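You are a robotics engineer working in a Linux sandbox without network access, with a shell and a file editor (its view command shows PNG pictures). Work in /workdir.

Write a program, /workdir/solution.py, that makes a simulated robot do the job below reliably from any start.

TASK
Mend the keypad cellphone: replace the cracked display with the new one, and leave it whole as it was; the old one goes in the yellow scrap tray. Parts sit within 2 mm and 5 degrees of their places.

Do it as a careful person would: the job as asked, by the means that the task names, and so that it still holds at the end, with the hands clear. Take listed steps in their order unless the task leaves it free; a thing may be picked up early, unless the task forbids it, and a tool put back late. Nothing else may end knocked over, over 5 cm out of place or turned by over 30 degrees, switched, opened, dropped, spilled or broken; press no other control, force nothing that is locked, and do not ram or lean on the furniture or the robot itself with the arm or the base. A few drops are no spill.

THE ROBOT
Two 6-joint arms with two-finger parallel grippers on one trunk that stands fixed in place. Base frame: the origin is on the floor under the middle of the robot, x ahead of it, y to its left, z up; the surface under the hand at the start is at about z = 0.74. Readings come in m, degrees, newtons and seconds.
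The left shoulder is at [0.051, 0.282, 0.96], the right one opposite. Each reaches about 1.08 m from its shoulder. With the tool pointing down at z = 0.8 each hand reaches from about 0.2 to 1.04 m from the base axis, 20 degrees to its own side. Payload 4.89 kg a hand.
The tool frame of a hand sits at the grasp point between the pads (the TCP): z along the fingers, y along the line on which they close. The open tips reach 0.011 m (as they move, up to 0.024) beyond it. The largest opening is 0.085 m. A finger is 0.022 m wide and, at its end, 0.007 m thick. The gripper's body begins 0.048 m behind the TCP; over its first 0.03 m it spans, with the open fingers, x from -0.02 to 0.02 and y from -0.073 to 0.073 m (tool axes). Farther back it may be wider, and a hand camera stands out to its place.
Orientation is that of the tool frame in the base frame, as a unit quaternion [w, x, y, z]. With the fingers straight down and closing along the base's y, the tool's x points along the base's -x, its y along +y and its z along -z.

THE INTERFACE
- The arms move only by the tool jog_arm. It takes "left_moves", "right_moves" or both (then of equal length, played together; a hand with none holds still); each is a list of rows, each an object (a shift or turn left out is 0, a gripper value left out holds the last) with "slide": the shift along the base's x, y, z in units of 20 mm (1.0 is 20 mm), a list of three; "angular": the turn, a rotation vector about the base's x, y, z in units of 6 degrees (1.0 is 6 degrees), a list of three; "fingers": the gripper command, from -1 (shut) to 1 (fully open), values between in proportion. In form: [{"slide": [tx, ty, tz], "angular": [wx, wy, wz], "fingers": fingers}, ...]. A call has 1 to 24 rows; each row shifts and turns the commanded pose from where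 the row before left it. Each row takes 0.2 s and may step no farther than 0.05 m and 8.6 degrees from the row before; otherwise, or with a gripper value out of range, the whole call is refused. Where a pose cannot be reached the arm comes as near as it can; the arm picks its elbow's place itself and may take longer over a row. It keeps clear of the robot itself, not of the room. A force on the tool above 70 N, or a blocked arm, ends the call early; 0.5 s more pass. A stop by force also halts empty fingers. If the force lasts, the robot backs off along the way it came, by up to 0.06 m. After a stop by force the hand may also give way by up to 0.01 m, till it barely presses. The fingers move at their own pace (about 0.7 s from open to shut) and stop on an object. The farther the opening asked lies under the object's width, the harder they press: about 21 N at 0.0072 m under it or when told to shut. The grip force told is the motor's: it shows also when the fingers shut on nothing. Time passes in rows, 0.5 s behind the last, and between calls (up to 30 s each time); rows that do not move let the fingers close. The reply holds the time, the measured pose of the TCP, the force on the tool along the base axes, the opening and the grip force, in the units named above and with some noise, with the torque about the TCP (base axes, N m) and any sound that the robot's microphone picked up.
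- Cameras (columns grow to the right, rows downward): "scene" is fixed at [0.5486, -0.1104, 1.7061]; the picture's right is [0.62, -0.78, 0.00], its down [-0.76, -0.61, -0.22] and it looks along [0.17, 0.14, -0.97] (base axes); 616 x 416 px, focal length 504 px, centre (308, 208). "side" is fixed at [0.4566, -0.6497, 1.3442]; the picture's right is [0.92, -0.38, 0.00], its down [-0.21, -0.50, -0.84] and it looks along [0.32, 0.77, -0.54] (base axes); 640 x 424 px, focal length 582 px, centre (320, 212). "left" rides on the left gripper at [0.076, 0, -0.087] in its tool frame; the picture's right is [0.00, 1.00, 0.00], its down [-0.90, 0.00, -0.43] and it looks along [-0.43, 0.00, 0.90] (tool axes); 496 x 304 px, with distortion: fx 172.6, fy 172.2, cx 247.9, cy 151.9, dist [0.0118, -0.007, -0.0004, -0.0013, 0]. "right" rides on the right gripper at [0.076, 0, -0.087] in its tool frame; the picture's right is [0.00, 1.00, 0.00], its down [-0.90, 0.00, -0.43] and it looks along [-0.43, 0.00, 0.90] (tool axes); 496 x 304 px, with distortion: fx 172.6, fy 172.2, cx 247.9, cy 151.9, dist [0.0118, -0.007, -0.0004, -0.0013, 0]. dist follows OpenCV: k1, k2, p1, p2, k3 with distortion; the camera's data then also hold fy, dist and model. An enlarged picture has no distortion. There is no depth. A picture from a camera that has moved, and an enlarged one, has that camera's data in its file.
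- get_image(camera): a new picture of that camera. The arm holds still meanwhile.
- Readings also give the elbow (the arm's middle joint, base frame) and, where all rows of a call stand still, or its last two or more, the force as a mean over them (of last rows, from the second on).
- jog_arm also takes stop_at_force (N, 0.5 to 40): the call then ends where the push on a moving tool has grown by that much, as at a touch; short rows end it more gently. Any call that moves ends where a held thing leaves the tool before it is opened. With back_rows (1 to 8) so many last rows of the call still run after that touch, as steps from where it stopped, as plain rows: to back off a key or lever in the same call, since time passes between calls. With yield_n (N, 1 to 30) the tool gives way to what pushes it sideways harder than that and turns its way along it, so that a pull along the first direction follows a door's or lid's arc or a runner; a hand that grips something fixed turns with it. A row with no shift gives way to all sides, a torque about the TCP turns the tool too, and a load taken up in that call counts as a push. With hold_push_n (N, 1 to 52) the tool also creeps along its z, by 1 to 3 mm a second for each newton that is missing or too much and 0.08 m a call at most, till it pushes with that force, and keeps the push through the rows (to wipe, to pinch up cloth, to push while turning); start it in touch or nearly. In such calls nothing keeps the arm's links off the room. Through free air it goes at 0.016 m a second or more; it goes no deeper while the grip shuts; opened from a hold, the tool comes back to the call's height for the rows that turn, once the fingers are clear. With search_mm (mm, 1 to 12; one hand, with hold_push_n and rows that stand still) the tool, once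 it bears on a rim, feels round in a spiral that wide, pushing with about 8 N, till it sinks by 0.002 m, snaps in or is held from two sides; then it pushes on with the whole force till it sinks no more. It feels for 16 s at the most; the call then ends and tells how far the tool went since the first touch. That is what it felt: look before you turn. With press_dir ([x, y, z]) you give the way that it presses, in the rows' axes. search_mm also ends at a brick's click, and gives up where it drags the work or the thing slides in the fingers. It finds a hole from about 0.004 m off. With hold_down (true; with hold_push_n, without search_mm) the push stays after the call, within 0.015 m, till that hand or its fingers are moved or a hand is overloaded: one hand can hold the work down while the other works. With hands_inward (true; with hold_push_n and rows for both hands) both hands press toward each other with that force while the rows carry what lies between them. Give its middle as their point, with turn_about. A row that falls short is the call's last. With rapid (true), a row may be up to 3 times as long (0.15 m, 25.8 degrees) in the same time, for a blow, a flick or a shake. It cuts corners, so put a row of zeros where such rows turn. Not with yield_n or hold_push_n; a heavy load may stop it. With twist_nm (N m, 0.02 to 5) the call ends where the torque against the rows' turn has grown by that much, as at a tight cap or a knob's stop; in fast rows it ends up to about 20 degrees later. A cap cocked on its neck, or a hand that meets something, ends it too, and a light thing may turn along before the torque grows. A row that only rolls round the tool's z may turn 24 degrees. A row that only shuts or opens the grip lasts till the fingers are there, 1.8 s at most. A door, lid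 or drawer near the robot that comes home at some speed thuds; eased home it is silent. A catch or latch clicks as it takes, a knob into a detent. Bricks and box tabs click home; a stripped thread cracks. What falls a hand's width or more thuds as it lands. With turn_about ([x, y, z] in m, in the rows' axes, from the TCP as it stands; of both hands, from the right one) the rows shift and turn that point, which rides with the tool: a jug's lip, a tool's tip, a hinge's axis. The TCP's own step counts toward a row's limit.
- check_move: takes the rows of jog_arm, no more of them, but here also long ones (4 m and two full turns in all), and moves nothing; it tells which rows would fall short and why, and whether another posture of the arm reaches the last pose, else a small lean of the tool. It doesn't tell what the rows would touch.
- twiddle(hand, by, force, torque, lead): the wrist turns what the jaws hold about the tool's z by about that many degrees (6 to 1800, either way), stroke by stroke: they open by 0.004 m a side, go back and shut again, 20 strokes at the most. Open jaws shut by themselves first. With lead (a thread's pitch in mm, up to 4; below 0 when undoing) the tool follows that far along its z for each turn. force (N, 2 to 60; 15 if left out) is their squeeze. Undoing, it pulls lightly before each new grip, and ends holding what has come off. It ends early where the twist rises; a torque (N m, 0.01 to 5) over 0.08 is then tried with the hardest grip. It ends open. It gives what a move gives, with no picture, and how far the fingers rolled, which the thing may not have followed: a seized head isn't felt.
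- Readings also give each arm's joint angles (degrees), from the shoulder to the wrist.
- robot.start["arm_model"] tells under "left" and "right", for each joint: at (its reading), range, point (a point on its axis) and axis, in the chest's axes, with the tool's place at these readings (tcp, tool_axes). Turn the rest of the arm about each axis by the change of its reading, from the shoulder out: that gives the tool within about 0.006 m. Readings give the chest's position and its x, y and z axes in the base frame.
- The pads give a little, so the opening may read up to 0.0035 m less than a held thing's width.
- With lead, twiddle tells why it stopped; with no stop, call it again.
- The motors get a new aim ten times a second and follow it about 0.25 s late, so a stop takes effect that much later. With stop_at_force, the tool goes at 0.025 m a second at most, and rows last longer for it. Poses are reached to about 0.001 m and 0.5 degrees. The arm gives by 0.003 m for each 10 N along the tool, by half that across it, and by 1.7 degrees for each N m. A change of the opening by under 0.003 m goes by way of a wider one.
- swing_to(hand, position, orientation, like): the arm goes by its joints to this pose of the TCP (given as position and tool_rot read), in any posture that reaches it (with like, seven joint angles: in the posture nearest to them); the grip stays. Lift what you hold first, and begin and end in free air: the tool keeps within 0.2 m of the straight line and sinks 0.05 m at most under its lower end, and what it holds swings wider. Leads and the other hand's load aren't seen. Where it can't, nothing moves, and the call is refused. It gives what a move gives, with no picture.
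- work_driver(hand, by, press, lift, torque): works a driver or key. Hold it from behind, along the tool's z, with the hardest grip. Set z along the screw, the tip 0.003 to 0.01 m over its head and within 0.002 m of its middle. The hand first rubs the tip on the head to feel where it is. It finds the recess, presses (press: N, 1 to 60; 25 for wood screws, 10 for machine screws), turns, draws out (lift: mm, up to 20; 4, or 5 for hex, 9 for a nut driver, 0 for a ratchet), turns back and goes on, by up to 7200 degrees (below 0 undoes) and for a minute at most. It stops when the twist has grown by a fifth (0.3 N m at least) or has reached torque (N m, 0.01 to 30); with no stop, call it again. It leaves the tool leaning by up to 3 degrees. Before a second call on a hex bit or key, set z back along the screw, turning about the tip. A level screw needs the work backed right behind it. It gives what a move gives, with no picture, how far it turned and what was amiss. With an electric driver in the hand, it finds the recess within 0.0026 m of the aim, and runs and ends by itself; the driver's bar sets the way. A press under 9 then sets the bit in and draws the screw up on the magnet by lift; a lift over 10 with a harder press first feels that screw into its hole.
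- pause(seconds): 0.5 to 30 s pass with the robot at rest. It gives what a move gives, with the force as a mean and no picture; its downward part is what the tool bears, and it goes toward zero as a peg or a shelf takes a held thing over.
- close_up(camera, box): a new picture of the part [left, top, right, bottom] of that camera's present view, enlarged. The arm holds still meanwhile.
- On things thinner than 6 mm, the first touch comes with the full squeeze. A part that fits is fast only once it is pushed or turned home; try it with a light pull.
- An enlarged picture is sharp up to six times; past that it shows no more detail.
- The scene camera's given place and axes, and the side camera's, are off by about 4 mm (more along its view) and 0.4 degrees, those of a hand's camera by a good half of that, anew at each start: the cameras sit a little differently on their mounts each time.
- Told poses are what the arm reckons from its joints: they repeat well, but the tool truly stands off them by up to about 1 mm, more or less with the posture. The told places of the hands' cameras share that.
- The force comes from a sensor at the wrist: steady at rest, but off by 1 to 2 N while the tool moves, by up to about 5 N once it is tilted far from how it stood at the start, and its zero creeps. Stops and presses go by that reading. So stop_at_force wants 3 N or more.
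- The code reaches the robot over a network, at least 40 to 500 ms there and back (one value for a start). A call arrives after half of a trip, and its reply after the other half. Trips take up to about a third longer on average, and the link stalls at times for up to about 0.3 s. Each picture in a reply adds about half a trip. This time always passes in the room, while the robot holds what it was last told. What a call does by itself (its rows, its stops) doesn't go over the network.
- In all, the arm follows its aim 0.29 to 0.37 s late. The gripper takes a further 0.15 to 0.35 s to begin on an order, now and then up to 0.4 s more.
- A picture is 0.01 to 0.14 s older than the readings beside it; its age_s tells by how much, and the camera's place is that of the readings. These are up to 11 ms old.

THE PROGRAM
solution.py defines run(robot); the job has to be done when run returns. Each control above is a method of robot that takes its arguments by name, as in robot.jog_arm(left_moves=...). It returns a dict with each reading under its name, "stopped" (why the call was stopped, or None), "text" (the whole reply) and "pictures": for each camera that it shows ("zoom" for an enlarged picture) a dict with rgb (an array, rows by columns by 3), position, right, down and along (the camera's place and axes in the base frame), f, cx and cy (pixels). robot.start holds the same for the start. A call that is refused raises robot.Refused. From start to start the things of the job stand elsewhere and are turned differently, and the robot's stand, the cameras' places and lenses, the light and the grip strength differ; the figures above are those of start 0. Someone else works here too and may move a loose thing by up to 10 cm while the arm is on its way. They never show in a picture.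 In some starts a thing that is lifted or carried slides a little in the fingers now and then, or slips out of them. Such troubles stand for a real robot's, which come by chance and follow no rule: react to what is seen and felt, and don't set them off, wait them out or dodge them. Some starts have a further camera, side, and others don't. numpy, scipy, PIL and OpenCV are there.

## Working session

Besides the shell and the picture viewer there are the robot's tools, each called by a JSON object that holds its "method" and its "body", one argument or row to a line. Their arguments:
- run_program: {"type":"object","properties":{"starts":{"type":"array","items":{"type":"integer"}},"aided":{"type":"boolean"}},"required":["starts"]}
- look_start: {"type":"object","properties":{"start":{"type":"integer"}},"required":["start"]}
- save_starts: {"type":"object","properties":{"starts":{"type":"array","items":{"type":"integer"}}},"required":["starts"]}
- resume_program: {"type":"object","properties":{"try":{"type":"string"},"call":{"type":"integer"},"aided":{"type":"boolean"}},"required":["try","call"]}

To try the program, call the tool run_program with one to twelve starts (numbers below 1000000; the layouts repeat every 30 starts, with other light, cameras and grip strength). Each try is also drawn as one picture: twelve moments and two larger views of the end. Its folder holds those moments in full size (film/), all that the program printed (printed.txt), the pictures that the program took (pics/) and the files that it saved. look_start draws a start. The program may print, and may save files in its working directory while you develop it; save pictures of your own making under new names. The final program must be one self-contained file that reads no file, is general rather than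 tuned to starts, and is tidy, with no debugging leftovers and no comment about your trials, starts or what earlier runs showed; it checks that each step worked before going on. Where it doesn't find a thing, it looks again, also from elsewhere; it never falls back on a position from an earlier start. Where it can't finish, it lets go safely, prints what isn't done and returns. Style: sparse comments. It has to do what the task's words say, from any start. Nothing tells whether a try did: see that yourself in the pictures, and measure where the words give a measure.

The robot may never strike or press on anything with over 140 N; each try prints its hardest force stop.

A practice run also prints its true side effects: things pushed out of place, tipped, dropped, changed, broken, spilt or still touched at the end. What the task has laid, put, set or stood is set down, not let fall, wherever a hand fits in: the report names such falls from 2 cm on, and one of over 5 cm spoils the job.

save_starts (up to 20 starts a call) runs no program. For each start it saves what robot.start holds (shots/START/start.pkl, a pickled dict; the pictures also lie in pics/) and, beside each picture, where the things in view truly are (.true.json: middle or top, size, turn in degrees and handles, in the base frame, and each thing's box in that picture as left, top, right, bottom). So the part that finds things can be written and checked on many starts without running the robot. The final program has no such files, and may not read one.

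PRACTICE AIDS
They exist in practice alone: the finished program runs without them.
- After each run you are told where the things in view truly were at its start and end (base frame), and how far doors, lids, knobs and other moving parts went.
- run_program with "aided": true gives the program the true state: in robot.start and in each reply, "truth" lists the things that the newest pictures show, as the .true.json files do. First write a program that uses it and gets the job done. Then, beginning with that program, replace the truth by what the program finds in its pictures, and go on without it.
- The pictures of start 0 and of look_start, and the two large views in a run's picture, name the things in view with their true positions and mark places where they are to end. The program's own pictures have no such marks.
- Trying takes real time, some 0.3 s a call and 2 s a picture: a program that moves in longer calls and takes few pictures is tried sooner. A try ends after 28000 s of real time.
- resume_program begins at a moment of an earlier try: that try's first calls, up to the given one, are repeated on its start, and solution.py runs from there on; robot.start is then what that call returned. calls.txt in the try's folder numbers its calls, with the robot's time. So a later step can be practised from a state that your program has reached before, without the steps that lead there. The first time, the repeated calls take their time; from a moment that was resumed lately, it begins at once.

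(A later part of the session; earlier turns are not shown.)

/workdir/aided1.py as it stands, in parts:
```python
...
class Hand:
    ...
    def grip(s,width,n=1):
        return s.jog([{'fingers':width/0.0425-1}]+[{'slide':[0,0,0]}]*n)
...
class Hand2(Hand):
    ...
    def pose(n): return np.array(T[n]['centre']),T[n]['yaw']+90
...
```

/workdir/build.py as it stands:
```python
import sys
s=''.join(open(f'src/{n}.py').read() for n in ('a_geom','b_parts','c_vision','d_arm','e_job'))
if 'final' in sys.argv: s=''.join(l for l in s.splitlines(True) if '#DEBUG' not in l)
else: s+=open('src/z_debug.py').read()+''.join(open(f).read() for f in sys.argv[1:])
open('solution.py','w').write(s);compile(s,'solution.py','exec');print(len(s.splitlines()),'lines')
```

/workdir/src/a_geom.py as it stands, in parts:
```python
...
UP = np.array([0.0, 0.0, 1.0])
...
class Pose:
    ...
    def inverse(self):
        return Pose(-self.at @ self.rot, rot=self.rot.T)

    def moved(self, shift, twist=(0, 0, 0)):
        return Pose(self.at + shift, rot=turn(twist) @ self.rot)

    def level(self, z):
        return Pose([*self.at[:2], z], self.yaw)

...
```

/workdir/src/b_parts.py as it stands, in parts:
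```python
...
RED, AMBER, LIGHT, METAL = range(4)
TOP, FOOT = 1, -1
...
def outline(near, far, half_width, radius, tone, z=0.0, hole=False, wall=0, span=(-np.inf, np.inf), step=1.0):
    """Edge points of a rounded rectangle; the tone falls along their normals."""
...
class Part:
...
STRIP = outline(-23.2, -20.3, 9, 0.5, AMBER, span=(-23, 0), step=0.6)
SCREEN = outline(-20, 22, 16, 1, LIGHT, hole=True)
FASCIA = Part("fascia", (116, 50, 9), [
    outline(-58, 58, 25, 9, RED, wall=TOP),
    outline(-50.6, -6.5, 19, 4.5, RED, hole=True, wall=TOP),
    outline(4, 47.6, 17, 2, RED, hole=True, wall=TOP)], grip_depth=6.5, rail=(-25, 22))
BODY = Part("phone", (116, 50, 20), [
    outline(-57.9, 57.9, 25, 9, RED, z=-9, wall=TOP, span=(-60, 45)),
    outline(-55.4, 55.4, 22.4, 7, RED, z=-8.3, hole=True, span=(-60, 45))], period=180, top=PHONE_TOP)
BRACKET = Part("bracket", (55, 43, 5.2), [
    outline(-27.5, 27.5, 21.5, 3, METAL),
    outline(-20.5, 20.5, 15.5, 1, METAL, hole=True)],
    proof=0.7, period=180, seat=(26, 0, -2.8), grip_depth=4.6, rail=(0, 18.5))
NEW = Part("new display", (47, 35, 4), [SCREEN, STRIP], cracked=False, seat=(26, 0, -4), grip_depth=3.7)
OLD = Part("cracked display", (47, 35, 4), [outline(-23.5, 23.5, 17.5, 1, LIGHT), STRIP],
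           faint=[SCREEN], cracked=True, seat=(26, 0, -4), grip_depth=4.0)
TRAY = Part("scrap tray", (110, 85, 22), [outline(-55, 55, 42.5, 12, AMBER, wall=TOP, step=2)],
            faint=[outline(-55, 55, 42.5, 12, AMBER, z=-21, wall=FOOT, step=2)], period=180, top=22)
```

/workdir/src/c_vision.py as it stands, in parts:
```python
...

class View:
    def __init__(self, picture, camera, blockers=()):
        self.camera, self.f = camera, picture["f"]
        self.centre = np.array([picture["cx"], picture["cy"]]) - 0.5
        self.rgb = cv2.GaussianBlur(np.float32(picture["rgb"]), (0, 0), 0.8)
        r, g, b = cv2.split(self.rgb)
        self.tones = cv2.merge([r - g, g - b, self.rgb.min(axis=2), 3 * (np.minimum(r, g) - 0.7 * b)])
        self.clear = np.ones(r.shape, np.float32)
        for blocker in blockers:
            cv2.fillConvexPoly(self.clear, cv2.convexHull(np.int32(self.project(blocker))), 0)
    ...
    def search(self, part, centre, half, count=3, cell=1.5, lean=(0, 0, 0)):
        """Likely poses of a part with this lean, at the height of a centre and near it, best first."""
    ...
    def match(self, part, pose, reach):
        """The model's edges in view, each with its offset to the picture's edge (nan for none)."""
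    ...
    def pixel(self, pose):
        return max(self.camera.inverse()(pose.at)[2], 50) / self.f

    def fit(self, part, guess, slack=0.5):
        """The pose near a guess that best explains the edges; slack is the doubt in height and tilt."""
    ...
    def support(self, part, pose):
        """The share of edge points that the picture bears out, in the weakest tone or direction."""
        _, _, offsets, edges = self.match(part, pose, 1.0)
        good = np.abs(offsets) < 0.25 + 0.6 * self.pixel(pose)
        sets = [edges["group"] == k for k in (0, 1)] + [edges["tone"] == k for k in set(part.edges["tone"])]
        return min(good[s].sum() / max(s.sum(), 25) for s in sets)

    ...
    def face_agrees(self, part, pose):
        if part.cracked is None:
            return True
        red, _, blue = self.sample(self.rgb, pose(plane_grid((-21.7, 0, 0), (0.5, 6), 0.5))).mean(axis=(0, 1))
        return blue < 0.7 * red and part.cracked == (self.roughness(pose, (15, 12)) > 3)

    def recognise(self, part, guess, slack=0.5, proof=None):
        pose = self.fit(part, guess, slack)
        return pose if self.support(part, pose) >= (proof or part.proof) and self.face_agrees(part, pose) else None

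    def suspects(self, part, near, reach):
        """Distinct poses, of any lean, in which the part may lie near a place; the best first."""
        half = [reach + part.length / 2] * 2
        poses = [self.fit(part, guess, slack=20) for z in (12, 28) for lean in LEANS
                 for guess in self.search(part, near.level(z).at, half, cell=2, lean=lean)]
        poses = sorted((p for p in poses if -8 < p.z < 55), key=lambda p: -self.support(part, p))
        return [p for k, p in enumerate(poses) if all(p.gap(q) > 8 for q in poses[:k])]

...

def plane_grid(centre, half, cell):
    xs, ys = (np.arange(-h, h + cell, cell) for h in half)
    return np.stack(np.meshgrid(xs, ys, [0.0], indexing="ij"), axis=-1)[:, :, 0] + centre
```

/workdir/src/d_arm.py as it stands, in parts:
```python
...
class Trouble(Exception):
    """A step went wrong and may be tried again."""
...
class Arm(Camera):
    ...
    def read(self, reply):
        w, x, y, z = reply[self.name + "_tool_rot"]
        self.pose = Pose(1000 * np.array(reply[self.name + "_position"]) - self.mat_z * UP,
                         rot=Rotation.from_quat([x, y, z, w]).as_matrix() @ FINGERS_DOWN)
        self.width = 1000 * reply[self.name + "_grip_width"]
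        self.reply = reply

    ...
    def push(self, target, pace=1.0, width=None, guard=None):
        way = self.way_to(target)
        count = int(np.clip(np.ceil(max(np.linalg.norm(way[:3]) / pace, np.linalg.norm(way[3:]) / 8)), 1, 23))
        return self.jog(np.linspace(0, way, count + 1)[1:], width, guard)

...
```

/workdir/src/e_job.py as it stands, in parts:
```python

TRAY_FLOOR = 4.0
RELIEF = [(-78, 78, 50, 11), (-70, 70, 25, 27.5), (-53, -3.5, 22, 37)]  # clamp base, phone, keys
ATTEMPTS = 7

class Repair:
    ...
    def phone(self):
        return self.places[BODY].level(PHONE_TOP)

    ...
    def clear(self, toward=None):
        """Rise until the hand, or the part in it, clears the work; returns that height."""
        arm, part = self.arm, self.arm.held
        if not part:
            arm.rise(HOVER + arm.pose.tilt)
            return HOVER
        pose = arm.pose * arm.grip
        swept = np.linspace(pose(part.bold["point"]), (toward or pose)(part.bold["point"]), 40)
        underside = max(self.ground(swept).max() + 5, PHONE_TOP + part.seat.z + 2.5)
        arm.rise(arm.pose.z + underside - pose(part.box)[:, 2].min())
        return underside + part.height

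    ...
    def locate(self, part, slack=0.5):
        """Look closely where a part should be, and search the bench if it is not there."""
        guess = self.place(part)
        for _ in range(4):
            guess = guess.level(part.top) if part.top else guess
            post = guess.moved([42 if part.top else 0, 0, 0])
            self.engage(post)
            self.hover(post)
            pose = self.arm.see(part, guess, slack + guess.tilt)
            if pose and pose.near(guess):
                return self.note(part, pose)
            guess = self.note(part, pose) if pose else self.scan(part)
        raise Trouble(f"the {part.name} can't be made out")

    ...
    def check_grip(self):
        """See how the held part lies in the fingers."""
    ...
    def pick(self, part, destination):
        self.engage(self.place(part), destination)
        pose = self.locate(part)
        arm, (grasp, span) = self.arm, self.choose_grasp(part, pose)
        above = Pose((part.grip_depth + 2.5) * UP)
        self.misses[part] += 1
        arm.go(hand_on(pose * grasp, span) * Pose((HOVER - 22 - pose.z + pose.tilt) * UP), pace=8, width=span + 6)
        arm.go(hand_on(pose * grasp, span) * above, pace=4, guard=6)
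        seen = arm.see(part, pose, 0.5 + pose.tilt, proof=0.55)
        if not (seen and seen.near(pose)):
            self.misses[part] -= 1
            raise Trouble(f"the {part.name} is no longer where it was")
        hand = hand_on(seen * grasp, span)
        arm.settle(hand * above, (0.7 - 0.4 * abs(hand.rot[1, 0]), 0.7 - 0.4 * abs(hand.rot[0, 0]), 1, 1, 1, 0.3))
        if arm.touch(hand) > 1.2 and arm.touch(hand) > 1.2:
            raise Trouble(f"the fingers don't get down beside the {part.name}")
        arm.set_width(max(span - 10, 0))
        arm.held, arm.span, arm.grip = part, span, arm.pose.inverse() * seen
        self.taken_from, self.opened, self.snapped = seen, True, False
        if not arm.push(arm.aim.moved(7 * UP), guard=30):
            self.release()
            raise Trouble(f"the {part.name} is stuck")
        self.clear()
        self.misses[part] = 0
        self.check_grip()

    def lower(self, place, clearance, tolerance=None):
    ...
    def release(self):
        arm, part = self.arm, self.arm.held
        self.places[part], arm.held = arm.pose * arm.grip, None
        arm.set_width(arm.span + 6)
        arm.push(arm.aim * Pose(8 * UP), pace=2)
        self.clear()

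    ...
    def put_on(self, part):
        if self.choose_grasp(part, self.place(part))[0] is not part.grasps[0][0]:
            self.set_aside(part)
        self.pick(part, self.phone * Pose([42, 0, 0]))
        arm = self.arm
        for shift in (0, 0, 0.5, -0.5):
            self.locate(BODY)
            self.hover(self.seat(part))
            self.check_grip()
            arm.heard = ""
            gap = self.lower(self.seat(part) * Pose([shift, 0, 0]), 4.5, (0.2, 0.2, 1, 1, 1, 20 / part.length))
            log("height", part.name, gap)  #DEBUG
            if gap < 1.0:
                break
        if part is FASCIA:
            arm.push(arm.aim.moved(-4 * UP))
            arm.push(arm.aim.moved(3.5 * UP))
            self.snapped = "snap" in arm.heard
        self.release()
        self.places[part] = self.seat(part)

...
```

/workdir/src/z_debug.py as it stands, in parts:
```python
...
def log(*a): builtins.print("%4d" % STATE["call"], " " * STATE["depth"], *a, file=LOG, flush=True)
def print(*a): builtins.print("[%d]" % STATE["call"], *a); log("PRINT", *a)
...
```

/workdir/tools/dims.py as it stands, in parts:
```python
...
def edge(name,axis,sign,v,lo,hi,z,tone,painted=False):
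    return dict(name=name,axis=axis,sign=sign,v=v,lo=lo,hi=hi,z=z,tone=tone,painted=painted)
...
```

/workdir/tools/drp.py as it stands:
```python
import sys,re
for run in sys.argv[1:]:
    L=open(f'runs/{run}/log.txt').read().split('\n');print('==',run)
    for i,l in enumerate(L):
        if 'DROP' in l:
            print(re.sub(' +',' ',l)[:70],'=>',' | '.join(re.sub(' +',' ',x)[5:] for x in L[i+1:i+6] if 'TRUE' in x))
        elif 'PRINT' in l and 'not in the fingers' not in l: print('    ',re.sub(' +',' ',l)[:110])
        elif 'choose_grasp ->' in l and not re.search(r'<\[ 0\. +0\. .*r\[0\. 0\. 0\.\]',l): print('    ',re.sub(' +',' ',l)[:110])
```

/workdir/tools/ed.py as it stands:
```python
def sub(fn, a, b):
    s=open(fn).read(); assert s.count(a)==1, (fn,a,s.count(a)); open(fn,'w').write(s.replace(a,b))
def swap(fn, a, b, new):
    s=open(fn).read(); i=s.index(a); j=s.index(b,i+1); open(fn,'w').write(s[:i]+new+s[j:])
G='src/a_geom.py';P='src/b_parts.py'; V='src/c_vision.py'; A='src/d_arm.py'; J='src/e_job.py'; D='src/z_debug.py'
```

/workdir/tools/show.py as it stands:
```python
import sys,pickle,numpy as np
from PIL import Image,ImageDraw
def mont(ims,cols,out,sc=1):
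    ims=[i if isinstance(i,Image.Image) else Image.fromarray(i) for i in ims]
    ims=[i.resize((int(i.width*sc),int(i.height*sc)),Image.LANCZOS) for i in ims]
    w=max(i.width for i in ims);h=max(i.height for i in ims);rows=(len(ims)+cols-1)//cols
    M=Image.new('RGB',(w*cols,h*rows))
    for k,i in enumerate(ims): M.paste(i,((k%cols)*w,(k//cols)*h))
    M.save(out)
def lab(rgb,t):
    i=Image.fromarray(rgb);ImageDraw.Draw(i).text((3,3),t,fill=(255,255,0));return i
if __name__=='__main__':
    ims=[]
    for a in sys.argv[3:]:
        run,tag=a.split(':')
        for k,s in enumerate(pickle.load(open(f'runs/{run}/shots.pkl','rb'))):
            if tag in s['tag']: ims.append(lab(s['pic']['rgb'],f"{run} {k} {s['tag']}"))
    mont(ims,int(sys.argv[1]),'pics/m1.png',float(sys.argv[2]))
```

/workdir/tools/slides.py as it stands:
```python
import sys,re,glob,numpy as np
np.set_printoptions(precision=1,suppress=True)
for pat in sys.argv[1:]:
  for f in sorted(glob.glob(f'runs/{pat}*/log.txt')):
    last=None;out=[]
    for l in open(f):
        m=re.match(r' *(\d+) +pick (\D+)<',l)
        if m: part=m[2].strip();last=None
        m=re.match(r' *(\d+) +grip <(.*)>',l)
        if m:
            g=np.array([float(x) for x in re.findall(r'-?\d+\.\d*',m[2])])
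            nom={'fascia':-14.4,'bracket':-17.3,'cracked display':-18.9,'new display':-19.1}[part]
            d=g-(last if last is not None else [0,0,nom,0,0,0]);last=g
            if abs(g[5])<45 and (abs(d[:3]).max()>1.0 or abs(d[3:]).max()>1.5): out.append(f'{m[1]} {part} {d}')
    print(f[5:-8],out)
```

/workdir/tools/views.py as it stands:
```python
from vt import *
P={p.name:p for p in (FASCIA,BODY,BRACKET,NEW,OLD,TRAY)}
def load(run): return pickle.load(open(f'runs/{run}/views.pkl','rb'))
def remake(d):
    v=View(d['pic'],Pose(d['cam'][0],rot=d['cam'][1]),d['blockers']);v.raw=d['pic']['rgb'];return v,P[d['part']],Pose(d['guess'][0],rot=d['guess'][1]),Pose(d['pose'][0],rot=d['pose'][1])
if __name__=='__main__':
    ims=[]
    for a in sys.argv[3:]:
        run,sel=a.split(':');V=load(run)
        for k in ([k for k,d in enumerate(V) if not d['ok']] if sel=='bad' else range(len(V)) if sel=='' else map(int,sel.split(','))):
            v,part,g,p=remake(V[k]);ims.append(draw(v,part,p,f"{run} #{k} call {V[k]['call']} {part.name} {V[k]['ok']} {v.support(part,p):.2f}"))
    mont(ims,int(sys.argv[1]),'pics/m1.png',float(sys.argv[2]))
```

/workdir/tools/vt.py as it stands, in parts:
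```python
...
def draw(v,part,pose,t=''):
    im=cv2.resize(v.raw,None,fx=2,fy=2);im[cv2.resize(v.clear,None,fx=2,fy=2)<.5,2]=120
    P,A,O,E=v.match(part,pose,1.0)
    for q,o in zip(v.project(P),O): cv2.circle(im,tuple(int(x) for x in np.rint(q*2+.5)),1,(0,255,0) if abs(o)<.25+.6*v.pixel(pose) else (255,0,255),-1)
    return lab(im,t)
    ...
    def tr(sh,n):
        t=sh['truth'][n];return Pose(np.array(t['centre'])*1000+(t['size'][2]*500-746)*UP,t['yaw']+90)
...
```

```bash
cd /workdir && cat tools/vt.py; grep -h "view .* scrap tray" runs/019*/log.txt runs/02[01]*/log.txt | sed 's/  */ /g' | cut -c1-120 | head -70
```

```text
import sys,pickle,time
sys.path.insert(0,'tools')
for f in ('a_geom','b_parts','c_vision'): exec(open(f'src/{f}.py').read())
from show import mont,lab
np.set_printoptions(precision=2,suppress=True,linewidth=200)
FLIP=np.diag([-1.,1,-1])
def told(p): return Pose(np.array(p['position'])*1000-746*UP,rot=Rotation.from_matrix(np.array([p['right'],p['down'],p['along']]).T).as_matrix())
def mk(sh,mount=Pose()):
    tool=Pose(sh['p']*1000-746*UP,rot=sh['R']@FLIP);w=sh['w']*1000
    tip=np.interp(w,[0,20,35.6,43.6,50.4,60.5,70.6,85.3],[23.7,23.8,22.8,21.8,20.8,18.5,15.7,10.7])
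    B=[tool(np.vstack([corners([-11.5,11.5],[w/2-.3,w/2+8],[-tip]),corners([-11.5,11.5],[w/2-.3,w/2+30],[40])])*[1,s,1]) for s in(-1,1)]
    v=View(sh['pic'],told(sh['pic'])*mount,B);v.raw=sh['pic']['rgb'];v.tool=tool;v.tip=tip;return v
def draw(v,part,pose,t=''):
    im=cv2.resize(v.raw,None,fx=2,fy=2);im[cv2.resize(v.clear,None,fx=2,fy=2)<.5,2]=120
    P,A,O,E=v.match(part,pose,1.0)
    for q,o in zip(v.project(P),O): cv2.circle(im,tuple(int(x) for x in np.rint(q*2+.5)),1,(0,255,0) if abs(o)<.25+.6*v.pixel(pose) else (255,0,255),-1)
    return lab(im,t)
if __name__=='__main__':
  NM={'phone fascia':FASCIA,'display bracket':BRACKET,'cracked display':OLD,'new display':NEW}
  res={};ims=[]
  for r in (1,3,4,6,9,13,19,22):
    S=pickle.load(open(f'runs/009_start{r}/shots.pkl','rb'))
    def tr(sh,n):
        t=sh['truth'][n];return Pose(np.array(t['centre'])*1000+(t['size'][2]*500-746)*UP,t['yaw']+90)
    C=tr(S[3],'phone fascia').level(36);v=mk(S[3]);p=v.fit(FASCIA,C,5);mount=Pose((C.at-p.at)@v.camera.rot)
    for k,sh in enumerate(S[:{3:17,9:17,19:16}.get(r,99)]):
        tag=sh['tag'];v=mk(sh,mount);jobs=[]
        for n in NM:
            if n in tag: jobs.append((NM[n],tr(sh,n)))
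        if tag in('pocket','open'): jobs.append((BODY,C))
        for part,g in jobs:
            p=v.fit(part,g);rng=np.random.default_rng(k)
            bad=0
            for _ in range(6):
                q=v.fit(part,g.moved(rng.uniform(-3,3,3)*[1,1,.3],rng.uniform(-3,3,3)*[.2,.2,1]));bad+=q.gap(p)>.4
            s=v.support(part,p);res.setdefault((k,tag),[]).append((s,bad,v.roughness(p) if part in (OLD,NEW) else 0,*(p.at-g.at),p.tilt))
            if s<.7 or bad: ims.append(draw(v,part,p,f'{r} {k} {tag} {s:.2f} bad{bad}'))
  for k,a in res.items(): a=np.array(a);print('%-32s'%str(k),'sup',a[:,0],'bad',a[:,1].sum(),'rough',a[:,2].min().round(1),a[:,2].max().round(1),'d',a[:,3:].mean(0),a[:,3:].std(0))
  print(len(ims));mont(ims[:12],3,'pics/m1.png',.6)
 94 view 11 scrap tray OK support 0.97 <[ 754.56 -180.41 21.2 ] r[ 2.22 -0.32 0.36]>
 108 view 13 scrap tray OK support 0.89 <[ 757.2 -177.3 20.24] r[0.25 1.38 0.14]>
 111 view 14 scrap tray OK support 0.91 <[ 756.7 -177.4 20.52] r[-0.07 1.16 -0.03]>
 97 view 11 scrap tray OK support 0.92 <[ 754.26 -130.96 21.03] r[ 2.24 -0.47 0.45]>
 111 view 13 scrap tray OK support 0.86 <[ 757.78 -128. 20.01] r[0.21 1.82 0.06]>
 114 view 14 scrap tray OK support 0.88 <[ 757.34 -127.82 20.27] r[-0.12 1.43 -0.28]>
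 97 view 11 scrap tray OK support 0.95 <[ 754.86 -230.9 21.48] r[ 2.49 -0.4 0.32]>
 111 view 13 scrap tray OK support 0.84 <[ 757.45 -228.3 20.41] r[0.38 1.54 0.21]>
 93 view 10 scrap tray OK support 0.97 <[ 655.08 -230.38 20.67] r[2.57 0.1 0.26]>
 107 view 12 scrap tray OK support 0.78 <[ 657.59 -227.94 20.03] r[0.65 1.85 0.46]>
 93 view 10 scrap tray OK support 0.96 <[ 705.86 -231.61 21.09] r[ 2.32 -0.28 0.6 ]>
 110 view 12 scrap tray OK support 0.83 <[ 707.4 -228.63 20.73] r[0.29 1.75 0.39]>
 98 view 11 scrap tray OK support 0.97 <[ 753.64 -229.96 20.16] r[ 2.5 -0.33 -0.07]>
 112 view 13 scrap tray OK support 0.86 <[ 757.38 -227.81 20.23] r[ 0.25 1.42 -0.34]>
 115 view 14 scrap tray OK support 0.91 <[ 756.77 -227.75 20.3 ] r[-0.15 1.15 -0.51]>
 96 view 11 scrap tray OK support 0.95 <[ 655.61 -231.68 20.82] r[ 2.31 -0.4 0.18]>
 111 view 13 scrap tray OK support 0.89 <[ 657.68 -228.76 20.4 ] r[ 0.18 1.07 -0.02]>
 96 view 11 scrap tray OK support 0.95 <[703.86 -80.72 21.27] r[ 2.51 -0.12 0.19]>
 112 view 13 scrap tray OK support 0.80 <[708.27 -78.1 19.96] r[0.53 2.11 0.18]>
 115 view 14 scrap tray OK support 0.90 <[707.13 -78.59 20.48] r[ 0.05 1.53 -0.21]>
 148 view 25 scrap tray OK support 0.95 <[ 654.73 -230.54 20.98] r[ 2.96 -0.43 0.6 ]>
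 191 view 35 scrap tray NO support 0.51 <[ 654.66 -229.34 21.23] r[ 0.3 -0.19 0.1 ]>
 195 view 36 scrap tray OK support 0.68 <[ 653.82 -229.37 26.09] r[ 0.32 -6.15 -0.2 ]>
 198 view 37 scrap tray NO support 0.37 <[ 658.35 -229.96 23.05] r[0.1 9.16 0.12]>
 202 view 38 scrap tray OK support 0.87 <[ 654.94 -228.96 21.97] r[-0.04 -0.6 0.18]>
 205 view 39 scrap tray NO support 0.37 <[ 657.22 -230. 22. ] r[0.17 6.03 0.23]>
 209 view 40 scrap tray OK support 0.88 <[ 655.06 -228.95 21.83] r[-0.06 -0.54 0.19]>
 212 view 41 scrap tray NO support 0.39 <[ 654.54 -231.22 21.17] r[ 0.09 -0.87 0.08]>
 216 view 42 scrap tray OK support 0.90 <[ 654.69 -228.81 21.79] r[ 0.05 -0.35 0.1 ]>
 241 view 47 scrap tray NO support 0.43 <[ 651.6 -230.01 22.48] r[ 0.27 -7.74 -0. ]>
 245 view 48 scrap tray OK support 0.73 <[ 655.43 -231.56 22.09] r[-0.95 -0.24 0.99]>
 248 view 49 scrap tray OK support 0.60 <[ 654.32 -231.25 21.4 ] r[ 0.06 -1.21 0.05]>
 261 view 52 scrap tray OK support 0.81 <[ 656.52 -227.68 20.61] r[0.08 1.17 0.09]>
 158 view 30 scrap tray OK support 0.95 <[ 756.09 -131.32 21.87] r[ 2.46 -0.14 0.52]>
 195 view 29 scrap tray OK support 0.94 <[ 704.7 -231.2 20.66] r[ 2.67 -0.58 0.32]>
 244 view 39 scrap tray OK support 0.74 <[ 704.6 -231.75 20.94] r[ 0.15 -1.32 -0.17]>
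 257 view 42 scrap tray OK support 0.62 <[ 706.8 -228.4 20.67] r[ 0.04 0.7 -0.17]>
 99 view 20 scrap tray OK support 0.94 <[ 655.06 -230.05 20.59] r[ 2.67 -0.59 0.84]>
 167 view 36 scrap tray OK support 0.90 <[ 655.24 -230.17 21.77] r[-0.07 -0.32 0.35]>
 180 view 39 scrap tray OK support 0.91 <[ 655.12 -227.65 20.68] r[-0.04 0.17 0.16]>
 95 view 15 scrap tray OK support 0.94 <[ 755.73 -131.44 21.01] r[ 2.34 -0.22 0.72]>
 178 view 51 scrap tray OK support 0.96 <[ 754.32 -230.54 21.34] r[ 2.33 -0.22 0.3 ]>
 242 view 66 scrap tray OK support 0.60 <[ 755.3 -229.58 21.83] r[-1.59 0.79 1.49]>
 255 view 69 scrap tray OK support 0.91 <[ 754.68 -227.37 21.18] r[-0.17 0.24 -0.09]>
 96 view 15 scrap tray OK support 0.94 <[ 705. -231.38 20.65] r[ 2.54 -0.58 0.41]>
```

```bash
cd /workdir && python3 tools/drp.py 021_start11 021_start2 021_start5 021_start8 | cut -c1-220
```

```text
== 021_start11
 112 DROP cracked display <[ 25.9 -19.32 2.49] r[-0.14 0.12 -7.67]> => TRUE cracked display [0.679, -0.068, 0.759] -1.0 0
      129 choose_grasp -> (<[ 0. 0. -4.] r[ 0. 0. 90.]>, 47)
 138 DROP cracked display <[ 41.19 -21.08 1.81] r[ 0.44 -0.17 -6.06]> => TRUE cracked display [0.694, -0.055, 0.771] 0.0 46
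      155 choose_grasp -> (<[ 0. 0. -4.] r[ -0. -0. -90.]>, 47)
 199 DROP new display <[26.31 26.46 2.8 ] r[ 0.09 0.33 -7.97]> => TRUE new display [0.685, 0.006, 0.77] 0.0 43
      211 choose_grasp -> (<[ 0. 8.75 -3.7 ] r[ 0. 0. 90.]>, 47)
      221 choose_grasp -> (<[ 0. 8.75 -3.7 ] r[ 0. 0. 90.]>, 47)
 230 DROP new display <[26.2 26.54 2.82] r[-0.12 0.01 4.85]> => TRUE new display [0.679, 0.007, 0.769] 0.0 40
      242 choose_grasp -> (<[ 0. 0. -3.7] r[ 0. 0. 90.]>, 47)
      252 choose_grasp -> (<[ 0. 0. -3.7] r[ 0. 0. 90.]>, 47)
 262 DROP new display <[26.36 29.49 2.34] r[ 0.16 -0.15 0.69]> => TRUE new display [0.681, 0.007, 0.77] 0.0 42
      274 choose_grasp -> (<[ 0. 8.75 -3.7 ] r[ 0. 0. 90.]>, 47)
      284 choose_grasp -> (<[ 0. 8.75 -3.7 ] r[ 0. 0. 90.]>, 47)
 344 DROP bracket <[ 25.76 -25.12 4.44] r[0.11 0.16 6.35]> => TRUE new display [0.681, -0.024, 0.776] 0.0 0 | TRUE display bracket [0.684, -0.076, 0.76] -10.0 26
      356 choose_grasp -> (<[ 0. 0. -4.6] r[ -0. -0. -90.]>, 55)
      366 choose_grasp -> (<[ 0. 0. -4.6] r[ -0. -0. -90.]>, 55)
 376 DROP bracket <[ 25.78 -34.74 4.87] r[0.12 0.08 0.04]> => TRUE display bracket [0.68, -0.072, 0.76] 4.0 0
      388 choose_grasp -> (<[ 0. 0. -4.6] r[ -0. -0. -90.]>, 55)
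      398 choose_grasp -> (<[ 0. 0. -4.6] r[ -0. -0. -90.]>, 55)
      479 PRINT The phone is mended.
== 021_start2
 113 DROP cracked display <[ 25.68 -32.33 1.96] r[ 0.14 0.05 -4.11]> => TRUE cracked display [0.772, 0.024, 0.759] 22.0 27
      130 choose_grasp -> (<[ 0. 0. -4.] r[ -0. -0. -90.]>, 47)
 141 DROP cracked display <[ 25.55 -19.52 2.44] r[ 0.02 -0.06 -4.61]> => TRUE cracked display [0.779, 0.043, 0.769] 0.0 40
      158 choose_grasp -> (<[ 0. 0. -4.] r[ -0. -0. -90.]>, 47)
      169 PRINT Trouble: the place is out of reach.
      183 choose_grasp -> (<[ 0. -8.75 -4. ] r[ -0. -0. -90.]>, 47)
      195 PRINT Trouble: the place is out of reach.
      209 choose_grasp -> (<[ 0. -8.75 -4. ] r[ -0. -0. -90.]>, 47)
      218 PRINT Trouble: the place is out of reach.
      232 choose_grasp -> (<[ 0. -8.75 -4. ] r[ -0. -0. -90.]>, 47)
      242 PRINT Trouble: the place is out of reach.
      256 choose_grasp -> (<[ 0. 0. -4.] r[ -0. -0. -90.]>, 47)
      265 PRINT Trouble: the place is out of reach.
      279 choose_grasp -> (<[ 0. -8.75 -4. ] r[ -0. -0. -90.]>, 47)
      288 PRINT Trouble: the place is out of reach.
      302 choose_grasp -> (<[ 0. -8.75 -4. ] r[ -0. -0. -90.]>, 47)
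      313 PRINT Trouble: the place is out of reach.
      327 choose_grasp -> (<[ 0. 0. -4.] r[ -0. -0. -90.]>, 47)
      337 PRINT Trouble: the place is out of reach.
      351 choose_grasp -> (<[ 0. 0. -4.] r[ -0. -0. -90.]>, 47)
      360 PRINT Trouble: the place is out of reach.
      374 choose_grasp -> (<[ 0. 0. -4.] r[ -0. -0. -90.]>, 47)
      383 PRINT Trouble: the place is out of reach.
      397 choose_grasp -> (<[ 0. 0. -4.] r[ -0. -0. -90.]>, 47)
      406 PRINT Trouble: the place is out of reach.
      420 choose_grasp -> (<[ 0. 0. -4.] r[ -0. -0. -90.]>, 47)
      429 PRINT Trouble: the place is out of reach.
      439 PRINT Not done: put the cracked display in the tray; fit the new display; refit the bracket; refit the fa
== 021_start5
      78 PRINT Trouble: the bracket can't be made out in the fingers.
      105 PRINT Trouble: the bracket can't be made out in the fingers.
      132 PRINT Trouble: the bracket can't be made out in the fingers.
 191 DROP cracked display <[ 42.26 -28.25 2.51] r[0.07 0.18 2.85]> => TRUE cracked display [0.8, -0.058, 0.769] 1.0 38
      204 choose_grasp -> (<[ 0. 0. -4.] r[ -0. -0. -90.]>, 47)
 213 DROP cracked display <[ 42.15 -32.75 2.24] r[-0.03 0.14 7.52]> => TRUE cracked display [0.8, -0.058, 0.769] 0.0 37
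      230 choose_grasp -> (<[ 0. 0. -4.] r[ -0. -0. -90.]>, 47)
 274 DROP new display <[26.19 24.45 2.48] r[ 0.02 0. -6.62]> => TRUE new display [0.784, 0.02, 0.774] 176.0 107
      406 PRINT Trouble: the new display can't be made out.
      472 PRINT Trouble: the new display can't be made out.
      483 PRINT Trouble: the new display is no longer where it was.
      494 PRINT Trouble: the new display is no longer where it was.
      505 PRINT Trouble: the new display is no longer where it was.
      516 PRINT Trouble: the new display is no longer where it was.
      527 PRINT Trouble: the new display is no longer where it was.
      538 PRINT Trouble: the new display is no longer where it was.
      549 PRINT Trouble: the new display is no longer where it was.
      560 PRINT Trouble: the new display is no longer where it was.
      571 PRINT Trouble: the new display is no longer where it was.
      582 PRINT Trouble: the new display is no longer where it was.
      593 PRINT Trouble: the new display is no longer where it was.
      604 PRINT Trouble: the new display is no longer where it was.
      608 PRINT Not done: fit the new display; refit the bracket; refit the fascia.
== 021_start8
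 109 DROP cracked display <[ 25.99 -25.92 2.27] r[-0.01 -0.08 1.95]> => TRUE cracked display [0.732, -0.071, 0.774] 182.0 109
      186 PRINT Trouble: the cracked display is not to be seen.
      263 PRINT Stopped: not found twice.
      264 PRINT Not done: put the cracked display in the tray; fit the new display; refit the bracket; refit the fa
```

```bash
cd /workdir && cat > /tmp/t1.py <<'E'
from views import *
import glob,re
M={'old':TRAY,'s1':Part("t", (110, 85, 22), [outline(-55, 55, 42.5, 12, AMBER, wall=TOP)],faint=[outline(-55, 55, 42.5, 12, AMBER, z=-21, wall=FOOT)], period=180, top=22)}
ims=[]
for f in sorted(glob.glob('runs/02*/views.pkl')):
    run=f.split('/')[1];V=load(run)
    for k,d in enumerate(V):
        if d['part']!='scrap tray': continue
        v,part,g,p=remake(d);o=[]
        for n,m in M.items():
            p=v.fit(m,g,d['slack']);o+=['%.2f'%v.support(m,p),p.at,'%.1f'%p.tilt]
        print(run,k,*o)
        if v.support(m,p)<.7: ims.append(draw(v,m,p,f'{run} {k}'))
mont(ims[:6],3,'pics/m1.png',.45)
E
PYTHONPATH=tools python3 /tmp/t1.py
```

```text
Traceback (most recent call last):
  File "/tmp/t1.py", line 1, in <module>
    from views import *
  File "/workdir/tools/views.py", line 1, in <module>
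    from vt import *
  File "/workdir/tools/vt.py", line 3, in <module>
    for f in ('a_geom','b_parts','c_vision'): exec(open(f'src/{f}.py').read())
                                              ~~~~^^^^^^^^^^^^^^^^^^^^^^^^^^^^
  File "<string>", line 6, in <module>
ModuleNotFoundError: No module named 'cv2'
```

View /workdir/pics/m1.png

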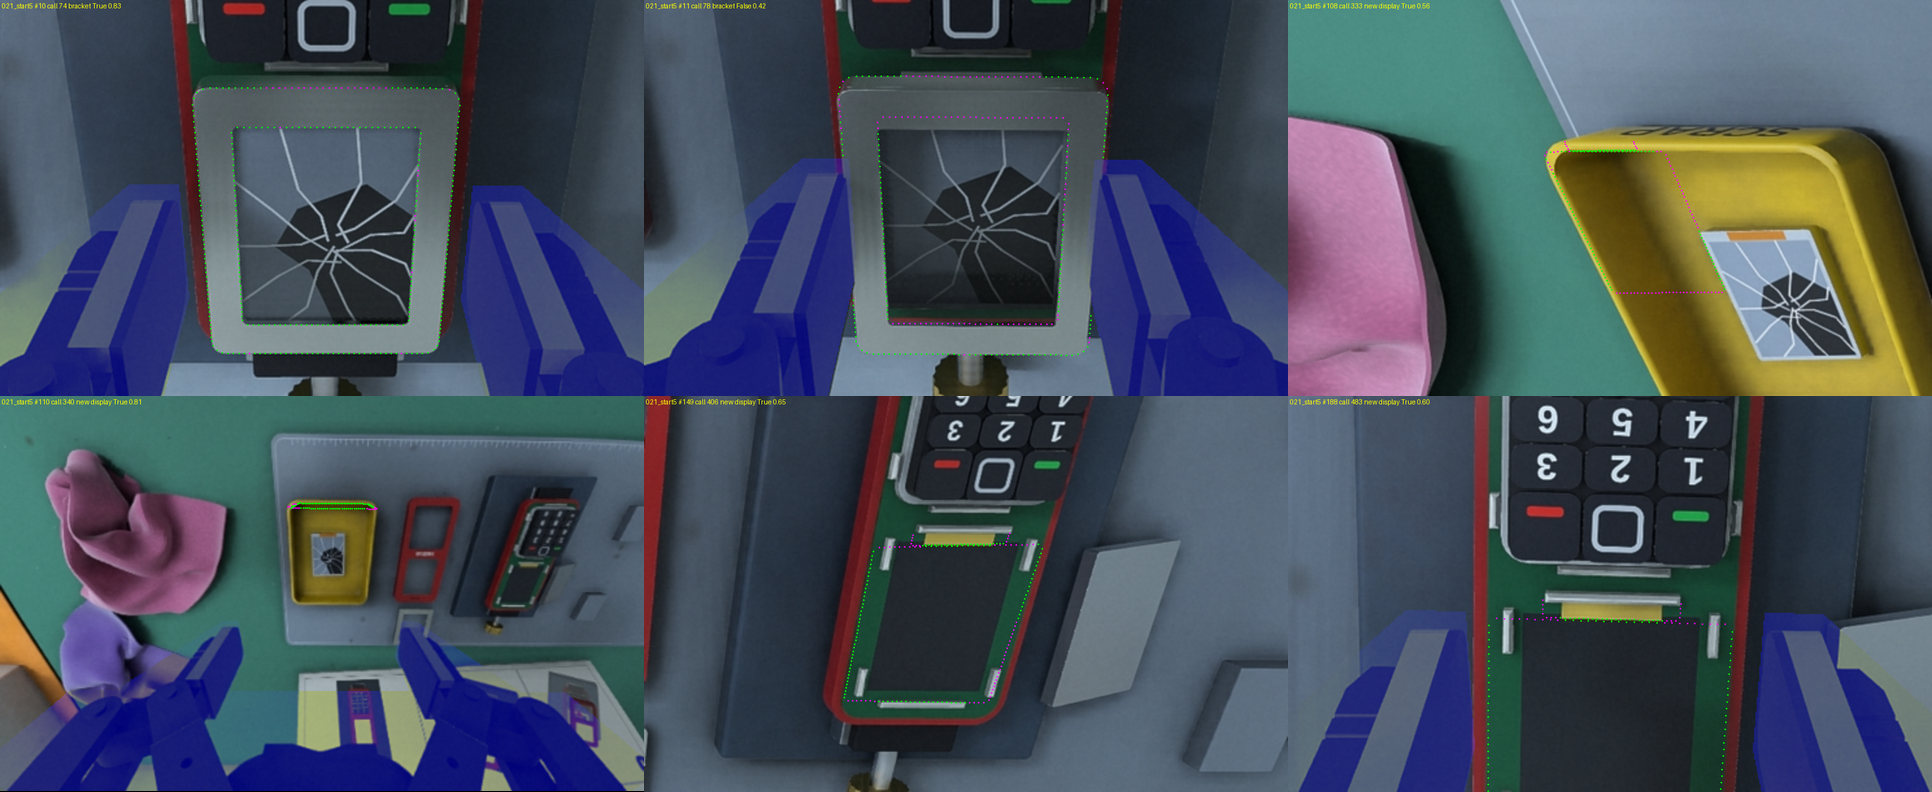

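```bash
cd /workdir && echo $PYTHONPATH; cp /tmp/t1.py tools/t1.py && python3 tools/t1.py
```

```text
020_start11 25 0.95 [ 654.73 -230.54   20.98] 3.0 0.94 [ 654.73 -230.55   20.97] 3.0
020_start11 35 0.51 [ 654.66 -229.34   21.23] 0.4 0.47 [ 654.63 -229.32   21.24] 0.4
020_start11 36 0.68 [ 653.82 -229.37   26.09] 6.2 0.68 [ 653.51 -229.24   26.69] 7.1
020_start11 37 0.37 [ 658.35 -229.96   23.05] 9.2 0.38 [ 658.35 -229.92   23.08] 9.2
020_start11 38 0.87 [ 654.94 -228.96   21.97] 0.6 0.90 [ 654.94 -228.99   21.88] 0.5
020_start11 39 0.37 [ 657.22 -230.     22.  ] 6.0 0.35 [ 657.42 -229.95   22.14] 6.6
020_start11 40 0.88 [ 655.06 -228.95   21.83] 0.5 0.89 [ 655.05 -228.94   21.87] 0.6
020_start11 41 0.39 [ 654.54 -231.22   21.17] 0.9 0.36 [ 654.69 -231.27   21.17] 0.5
020_start11 42 0.90 [ 654.69 -228.81   21.79] 0.4 0.90 [ 654.68 -228.75   22.02] 0.6
020_start11 47 0.43 [ 651.6  -230.01   22.48] 7.7 0.39 [ 650.31 -229.61   23.82] 11.0
020_start11 48 0.73 [ 655.43 -231.56   22.09] 1.0 0.70 [ 655.34 -230.71   25.12] 3.8
020_start11 49 0.60 [ 654.32 -231.25   21.4 ] 1.2 0.58 [ 654.21 -231.23   21.42] 1.5
020_start11 52 0.81 [ 656.52 -227.68   20.61] 1.2 0.81 [ 656.5  -227.67   20.62] 1.2
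020_start2 30 0.95 [ 756.09 -131.32   21.87] 2.5 0.95 [ 756.11 -131.34   21.86] 2.5
020_start8 29 0.94 [ 704.7  -231.2    20.66] 2.7 0.93 [ 704.71 -231.2    20.67] 2.7
020_start8 39 0.74 [ 704.6  -231.75   20.94] 1.3 0.81 [ 704.25 -231.79   21.  ] 2.2
020_start8 42 0.62 [ 706.8  -228.4    20.67] 0.7 0.61 [ 706.76 -228.4    20.68] 0.7
021_start11 20 0.94 [ 655.06 -230.05   20.59] 2.7 0.93 [ 655.09 -230.07   20.56] 2.7
021_start11 36 0.90 [ 655.24 -230.17   21.77] 0.3 0.89 [ 655.21 -230.09   21.97] 0.6
021_start11 39 0.91 [ 655.12 -227.65   20.68] 0.2 0.91 [ 655.12 -227.64   20.67] 0.2
021_start2 15 0.94 [ 755.73 -131.44   21.01] 2.3 0.95 [ 755.75 -131.42   21.04] 2.4
021_start5 51 0.96 [ 754.32 -230.54   21.34] 2.3 0.96 [ 754.33 -230.52   21.36] 2.3
021_start5 66 0.60 [ 755.3  -229.58   21.83] 1.8 0.60 [ 756.16 -230.87   18.09] 6.2
021_start5 69 0.91 [ 754.68 -227.37   21.18] 0.3 0.91 [ 754.68 -227.37   21.18] 0.3
021_start8 15 0.94 [ 705.   -231.38   20.65] 2.6 0.93 [ 705.   -231.38   20.64] 2.6
```

View /workdir/pics/m1.png

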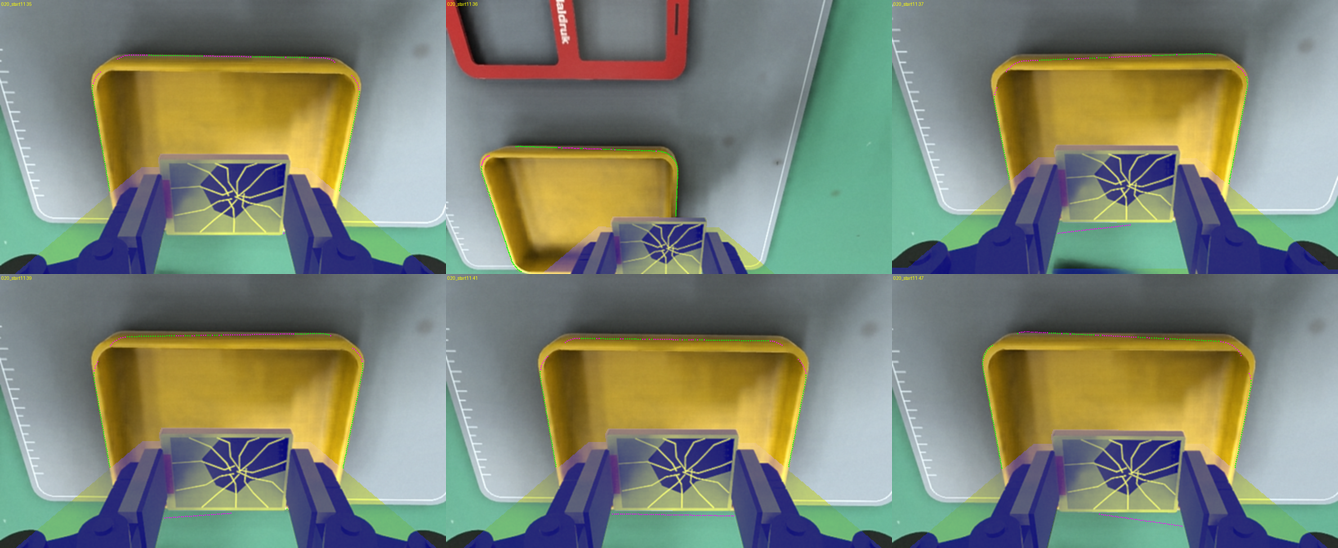

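```bash
cd /workdir && cat > tools/t1.py <<'E'
from views import *
import glob,re
def T(i,z): return Part("t", (110, 85, 22), [outline(-55, 55, 42.5, 12, AMBER, wall=TOP,step=2)],faint=[outline(-55+i, 55-i, 42.5-i, 12-i, AMBER, z=z, wall=FOOT,step=2)], period=180, top=22)
def support(self, part, pose,tol):
        _, _, offsets, edges = self.match(part, pose, 1.0+tol)
        good = np.abs(offsets) < tol + 0.6 * self.pixel(pose)
        sets = [edges["group"] == k for k in (0, 1)] + [edges["tone"] == k for k in set(part.edges["tone"])]
        return min(good[s].sum() / max(s.sum(), 25) for s in sets)
S=[]
for f in sorted(glob.glob('runs/019*/views.pkl')+glob.glob('runs/02*/views.pkl')):
    run=f.split('/')[1];V=load(run)
    S+=[remake(d) for d in V if d['part']=='scrap tray']
for i,z in ((0,-21),(0,-19),(1,-21),(0,-17),(2,-21),(0,-22)):
  for sl in (.5,):
    m=T(i,z);R=[]
    for v,part,g,p in S:
        p=v.fit(m,g.level(22),sl);R.append([support(v,m,p,.25),support(v,m,p,.8),p.z,p.tilt])
    R=np.array(R);print(i,z,sl,np.percentile(R,[0,10,50,100],axis=0).T.ravel())
E
python3 tools/t1.py
```

```text
0 -21 0.5 [ 0.34  0.49  0.9   0.97  0.39  0.61  0.92  1.   19.95 20.27 21.24 26.03  0.03  0.17  1.77  6.71]
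0 -19 0.5 [ 0.35  0.44  0.9   1.    0.38  0.61  0.94  1.   20.11 20.38 21.14 25.98  0.02  0.11  1.03  6.94]
1 -21 0.5 [ 0.36  0.54  0.9   0.94  0.4   0.69  0.94  1.   20.25 20.59 21.14 28.82  0.01  0.07  0.84  8.49]
0 -17 0.5 [ 0.35  0.58  0.89  1.    0.38  0.68  0.94  1.   20.26 20.5  21.18 26.19  0.01  0.08  0.29  6.73]
2 -21 0.5 [ 0.4   0.57  0.91  0.97  0.5   0.66  0.94  1.   20.26 20.79 21.21 28.74  0.02  0.04  0.33  6.45]
0 -22 0.5 [ 0.36  0.48  0.88  0.94  0.39  0.62  0.92  1.   19.86 20.21 21.3  26.    0.01  0.09  1.66  6.68]
```

```bash
cd /workdir && cp -r src src_021 && cat > tools/e1.py <<'E'
from ed import *
sub(P,"outline(-27.5, 27.5, 21.5, 3, METAL),","outline(-27.5, 27.5, 21.5, 3, METAL, wall=TOP),")
sub(P,"[SCREEN, STRIP], cracked=False,","[SCREEN, STRIP], proof=0.75, cracked=False,")
sub(P,"z=-21, wall=FOOT","z=-18, wall=FOOT")
sub(V,"""        return pose if self.support(part, pose) >= (proof or part.proof) and self.face_agrees(part, pose) else None
""","""        borne_out = plausible(pose) and self.support(part, pose) >= (proof or part.proof)
        return pose if borne_out and self.face_agrees(part, pose) else None
""")
sub(V,"sorted((p for p in poses if -8 < p.z < 55), key","sorted(filter(plausible, poses), key")
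sub(V,"""class View:
""","""def plane_grid(centre, half, cell):
    xs, ys = (np.arange(-h, h + cell, cell) for h in half)
    return np.stack(np.meshgrid(xs, ys, [0.0], indexing="ij"), axis=-1)[:, :, 0] + centre


def plausible(pose):
    return -15 < pose.z < 70 and pose.tilt < 65


class View:
""")
s=open(V).read();i=s.rindex('\n\ndef plane_grid');open(V,'w').write(s[:i])
sub(J,"""            post = guess.moved([42 if part.top else 0, 0, 0])
""","""            post = guess * Pose([PHONE_VIEW * (part is BODY), 0, 0], self.arm.grip.yaw if self.arm.held else 0)
""")
sub(J,"self.phone * Pose([42, 0, 0])","self.phone * Pose([PHONE_VIEW, 0, 0])")
sub(J,"TRAY_FLOOR = 4.0\n","TRAY_FLOOR = 4.0\nPHONE_VIEW = 42.0  # from this far along the phone, the camera sees it past a held part\n")
sub(J,"""        if not arm.push(arm.aim.moved(7 * UP), guard=30):
            self.release()
            raise Trouble(f"the {part.name} is stuck")
        self.clear()
        self.misses[part] = 0
        self.check_grip()
""","""        self.lift()
        self.misses[part] = 0
        self.check_grip()

    def lift(self):
        """Ease the held part up; one that lies beside the phone is first drawn out from under its edge."""
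        arm, part = self.arm, self.arm.held
        side = self.phone.inverse()(self.taken_from.at)[1]
        for shift in [(0, 10 * np.sign(side), 0.5)] * (28 < abs(side) < 58) + [7 * UP]:
            if not arm.push(arm.aim.moved(shift), guard=30):
                self.release()
                raise Trouble(f"the {part.name} is stuck")
        self.clear()
""")
sub(J,"* (28 < abs(side) < 58) +","* bool(28 < abs(side) < 58) +")
E
python3 tools/e1.py && python3 build.py && python3 tools/vb.py | cut -c1-250 && cat tools/slides.py
```

```text
  File "/workdir/tools/e1.py", line 34
    ""","""        self.lift()
        ^^^^^^^^^^^^^^^^^^^^^^
SyntaxError: invalid syntax. Perhaps you forgot a comma?
```

```bash
cd /workdir && python3 - <<'E'
s=open('tools/e1.py').read()
s=s.replace('''        """Ease the held part up; one that lies beside the phone is first drawn out from under its edge."""''','''        \\"\\"\\"Ease the held part up; one that lies beside the phone is first drawn out from under its edge.\\"\\"\\"''')
open('tools/e1.py','w').write(s)
E
python3 tools/e1.py && python3 build.py && python3 tools/vb.py | cut -c1-250 && cat tools/slides.py
```

```text
925 lines
151
old sup [0.7  0.81 0.88 0.9  0.99] mean [ 0.32 -0.24 -0.54  0.14] sd [0.5  0.61 0.41 0.24] max [1.74 2.65 2.02 1.02] ['018_start1:47', '020_start2:22', '019_start41:23', '019_start35:23']
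foot sup [0.57 0.59 0.67 0.71 0.77] mean [ 0.66 -0.28 -0.66  0.62] sd [0.91 0.68 0.97 1.35] max [3.81 2.76 7.48 4.66] ['019_start37:7', '021_start11:73', '020_start8:26', '020_start11:20']
foot+in sup [0.47 0.49 0.52 0.57 0.72] mean [ 0.83 -0.32 -0.27  1.57] sd [1.03 0.73 1.06 1.98] max [3.86 2.75 6.65 6.45] ['020_start8:24', '020_start8:17', '019_start40:25', '020_start2:16']
top sup [0.7  0.81 0.88 0.9  0.99] mean [ 0.32 -0.24 -0.54  0.14] sd [0.5  0.61 0.41 0.24] max [1.74 2.65 2.02 1.02] ['018_start1:47', '020_start2:22', '019_start41:23', '019_start35:23']
top+in sup [0.56 0.8  0.9  0.94 1.  ] mean [ 0.24 -0.25 -0.35  0.18] sd [0.52 0.6  0.47 0.29] max [1.65 2.68 2.65 1.8 ] ['020_start2:22', '020_start2:27', '018_start1:47', '020_start8:26']
import sys,re,glob,numpy as np
np.set_printoptions(precision=1,suppress=True)
for pat in sys.argv[1:]:
  for f in sorted(glob.glob(f'runs/{pat}*/log.txt')):
    last=None;out=[]
    for l in open(f):
        m=re.match(r' *(\d+) +pick (\D+)<',l)
        if m: part=m[2].strip();last=None
        m=re.match(r' *(\d+) +grip <(.*)>',l)
        if m:
            g=np.array([float(x) for x in re.findall(r'-?\d+\.\d*',m[2])])
            nom={'fascia':-14.4,'bracket':-17.3,'cracked display':-18.9,'new display':-19.1}[part]
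            d=g-(last if last is not None else [0,0,nom,0,0,0]);last=g
            if abs(g[5])<45 and (abs(d[:3]).max()>1.0 or abs(d[3:]).max()>1.5): out.append(f'{m[1]} {part} {d}')
    print(f[5:-8],out)
```

```bash
cd /workdir && nproc && cat > tools/fp.py <<'E'
from views import *
import glob,re
from multiprocessing import Pool
cv2.setNumThreads(1)
NM={'display bracket':BRACKET,'cracked display':OLD,'new display':NEW,'phone fascia':FASCIA}
def work(run):
    V=load(run);tr={};T={};out=[]
    for l in open(f'runs/{run}/log.txt'):
        m=re.search(r'TRUE (.*) \[(.*)\] (\S+) (\S+)',l)
        if m: tr[m[1]]=np.array(eval(m[2]))*1000-[0,0,746-2.6]
        m=re.search(r'view (\d+) ',l)
        if m: T[int(m[1])]=dict(tr)
    for k in range(0,len(V),2):
        v,part,g,p=remake(V[k])
        for n,m in NM.items():
            if m is part or n not in T[k]: continue
            for q in v.suspects(m,g,40)[:3]:
                if np.linalg.norm((q.at-T[k][n])[:2])>6 and v.face_agrees(m,q): out.append((n,v.support(m,q),run,k,q.at,q.rot))
    return out
if __name__=='__main__':
    R=sum(Pool(4).map(work,sys.argv[1:]),[]);ims=[]
    for n,m in NM.items():
        r=sorted([x for x in R if x[0]==n],key=lambda x:-x[1]);print(n,[round(x[1],2) for x in r[:8]])
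        for x in r[:3]:
            v=remake(load(x[2])[x[3]])[0];ims.append(draw(v,m,Pose(x[4],rot=x[5]),f'{n} {x[1]:.2f} {x[2]} {x[3]}'))
    mont(ims,3,'pics/m1.png',.45)
E
time python3 tools/fp.py 019_start30 019_start35 019_start38 019_start41
```

```text
2
Still running in the background as job /tmp/bash_jobs.1000/b7b6b6ea5092 (pid 4002).
```

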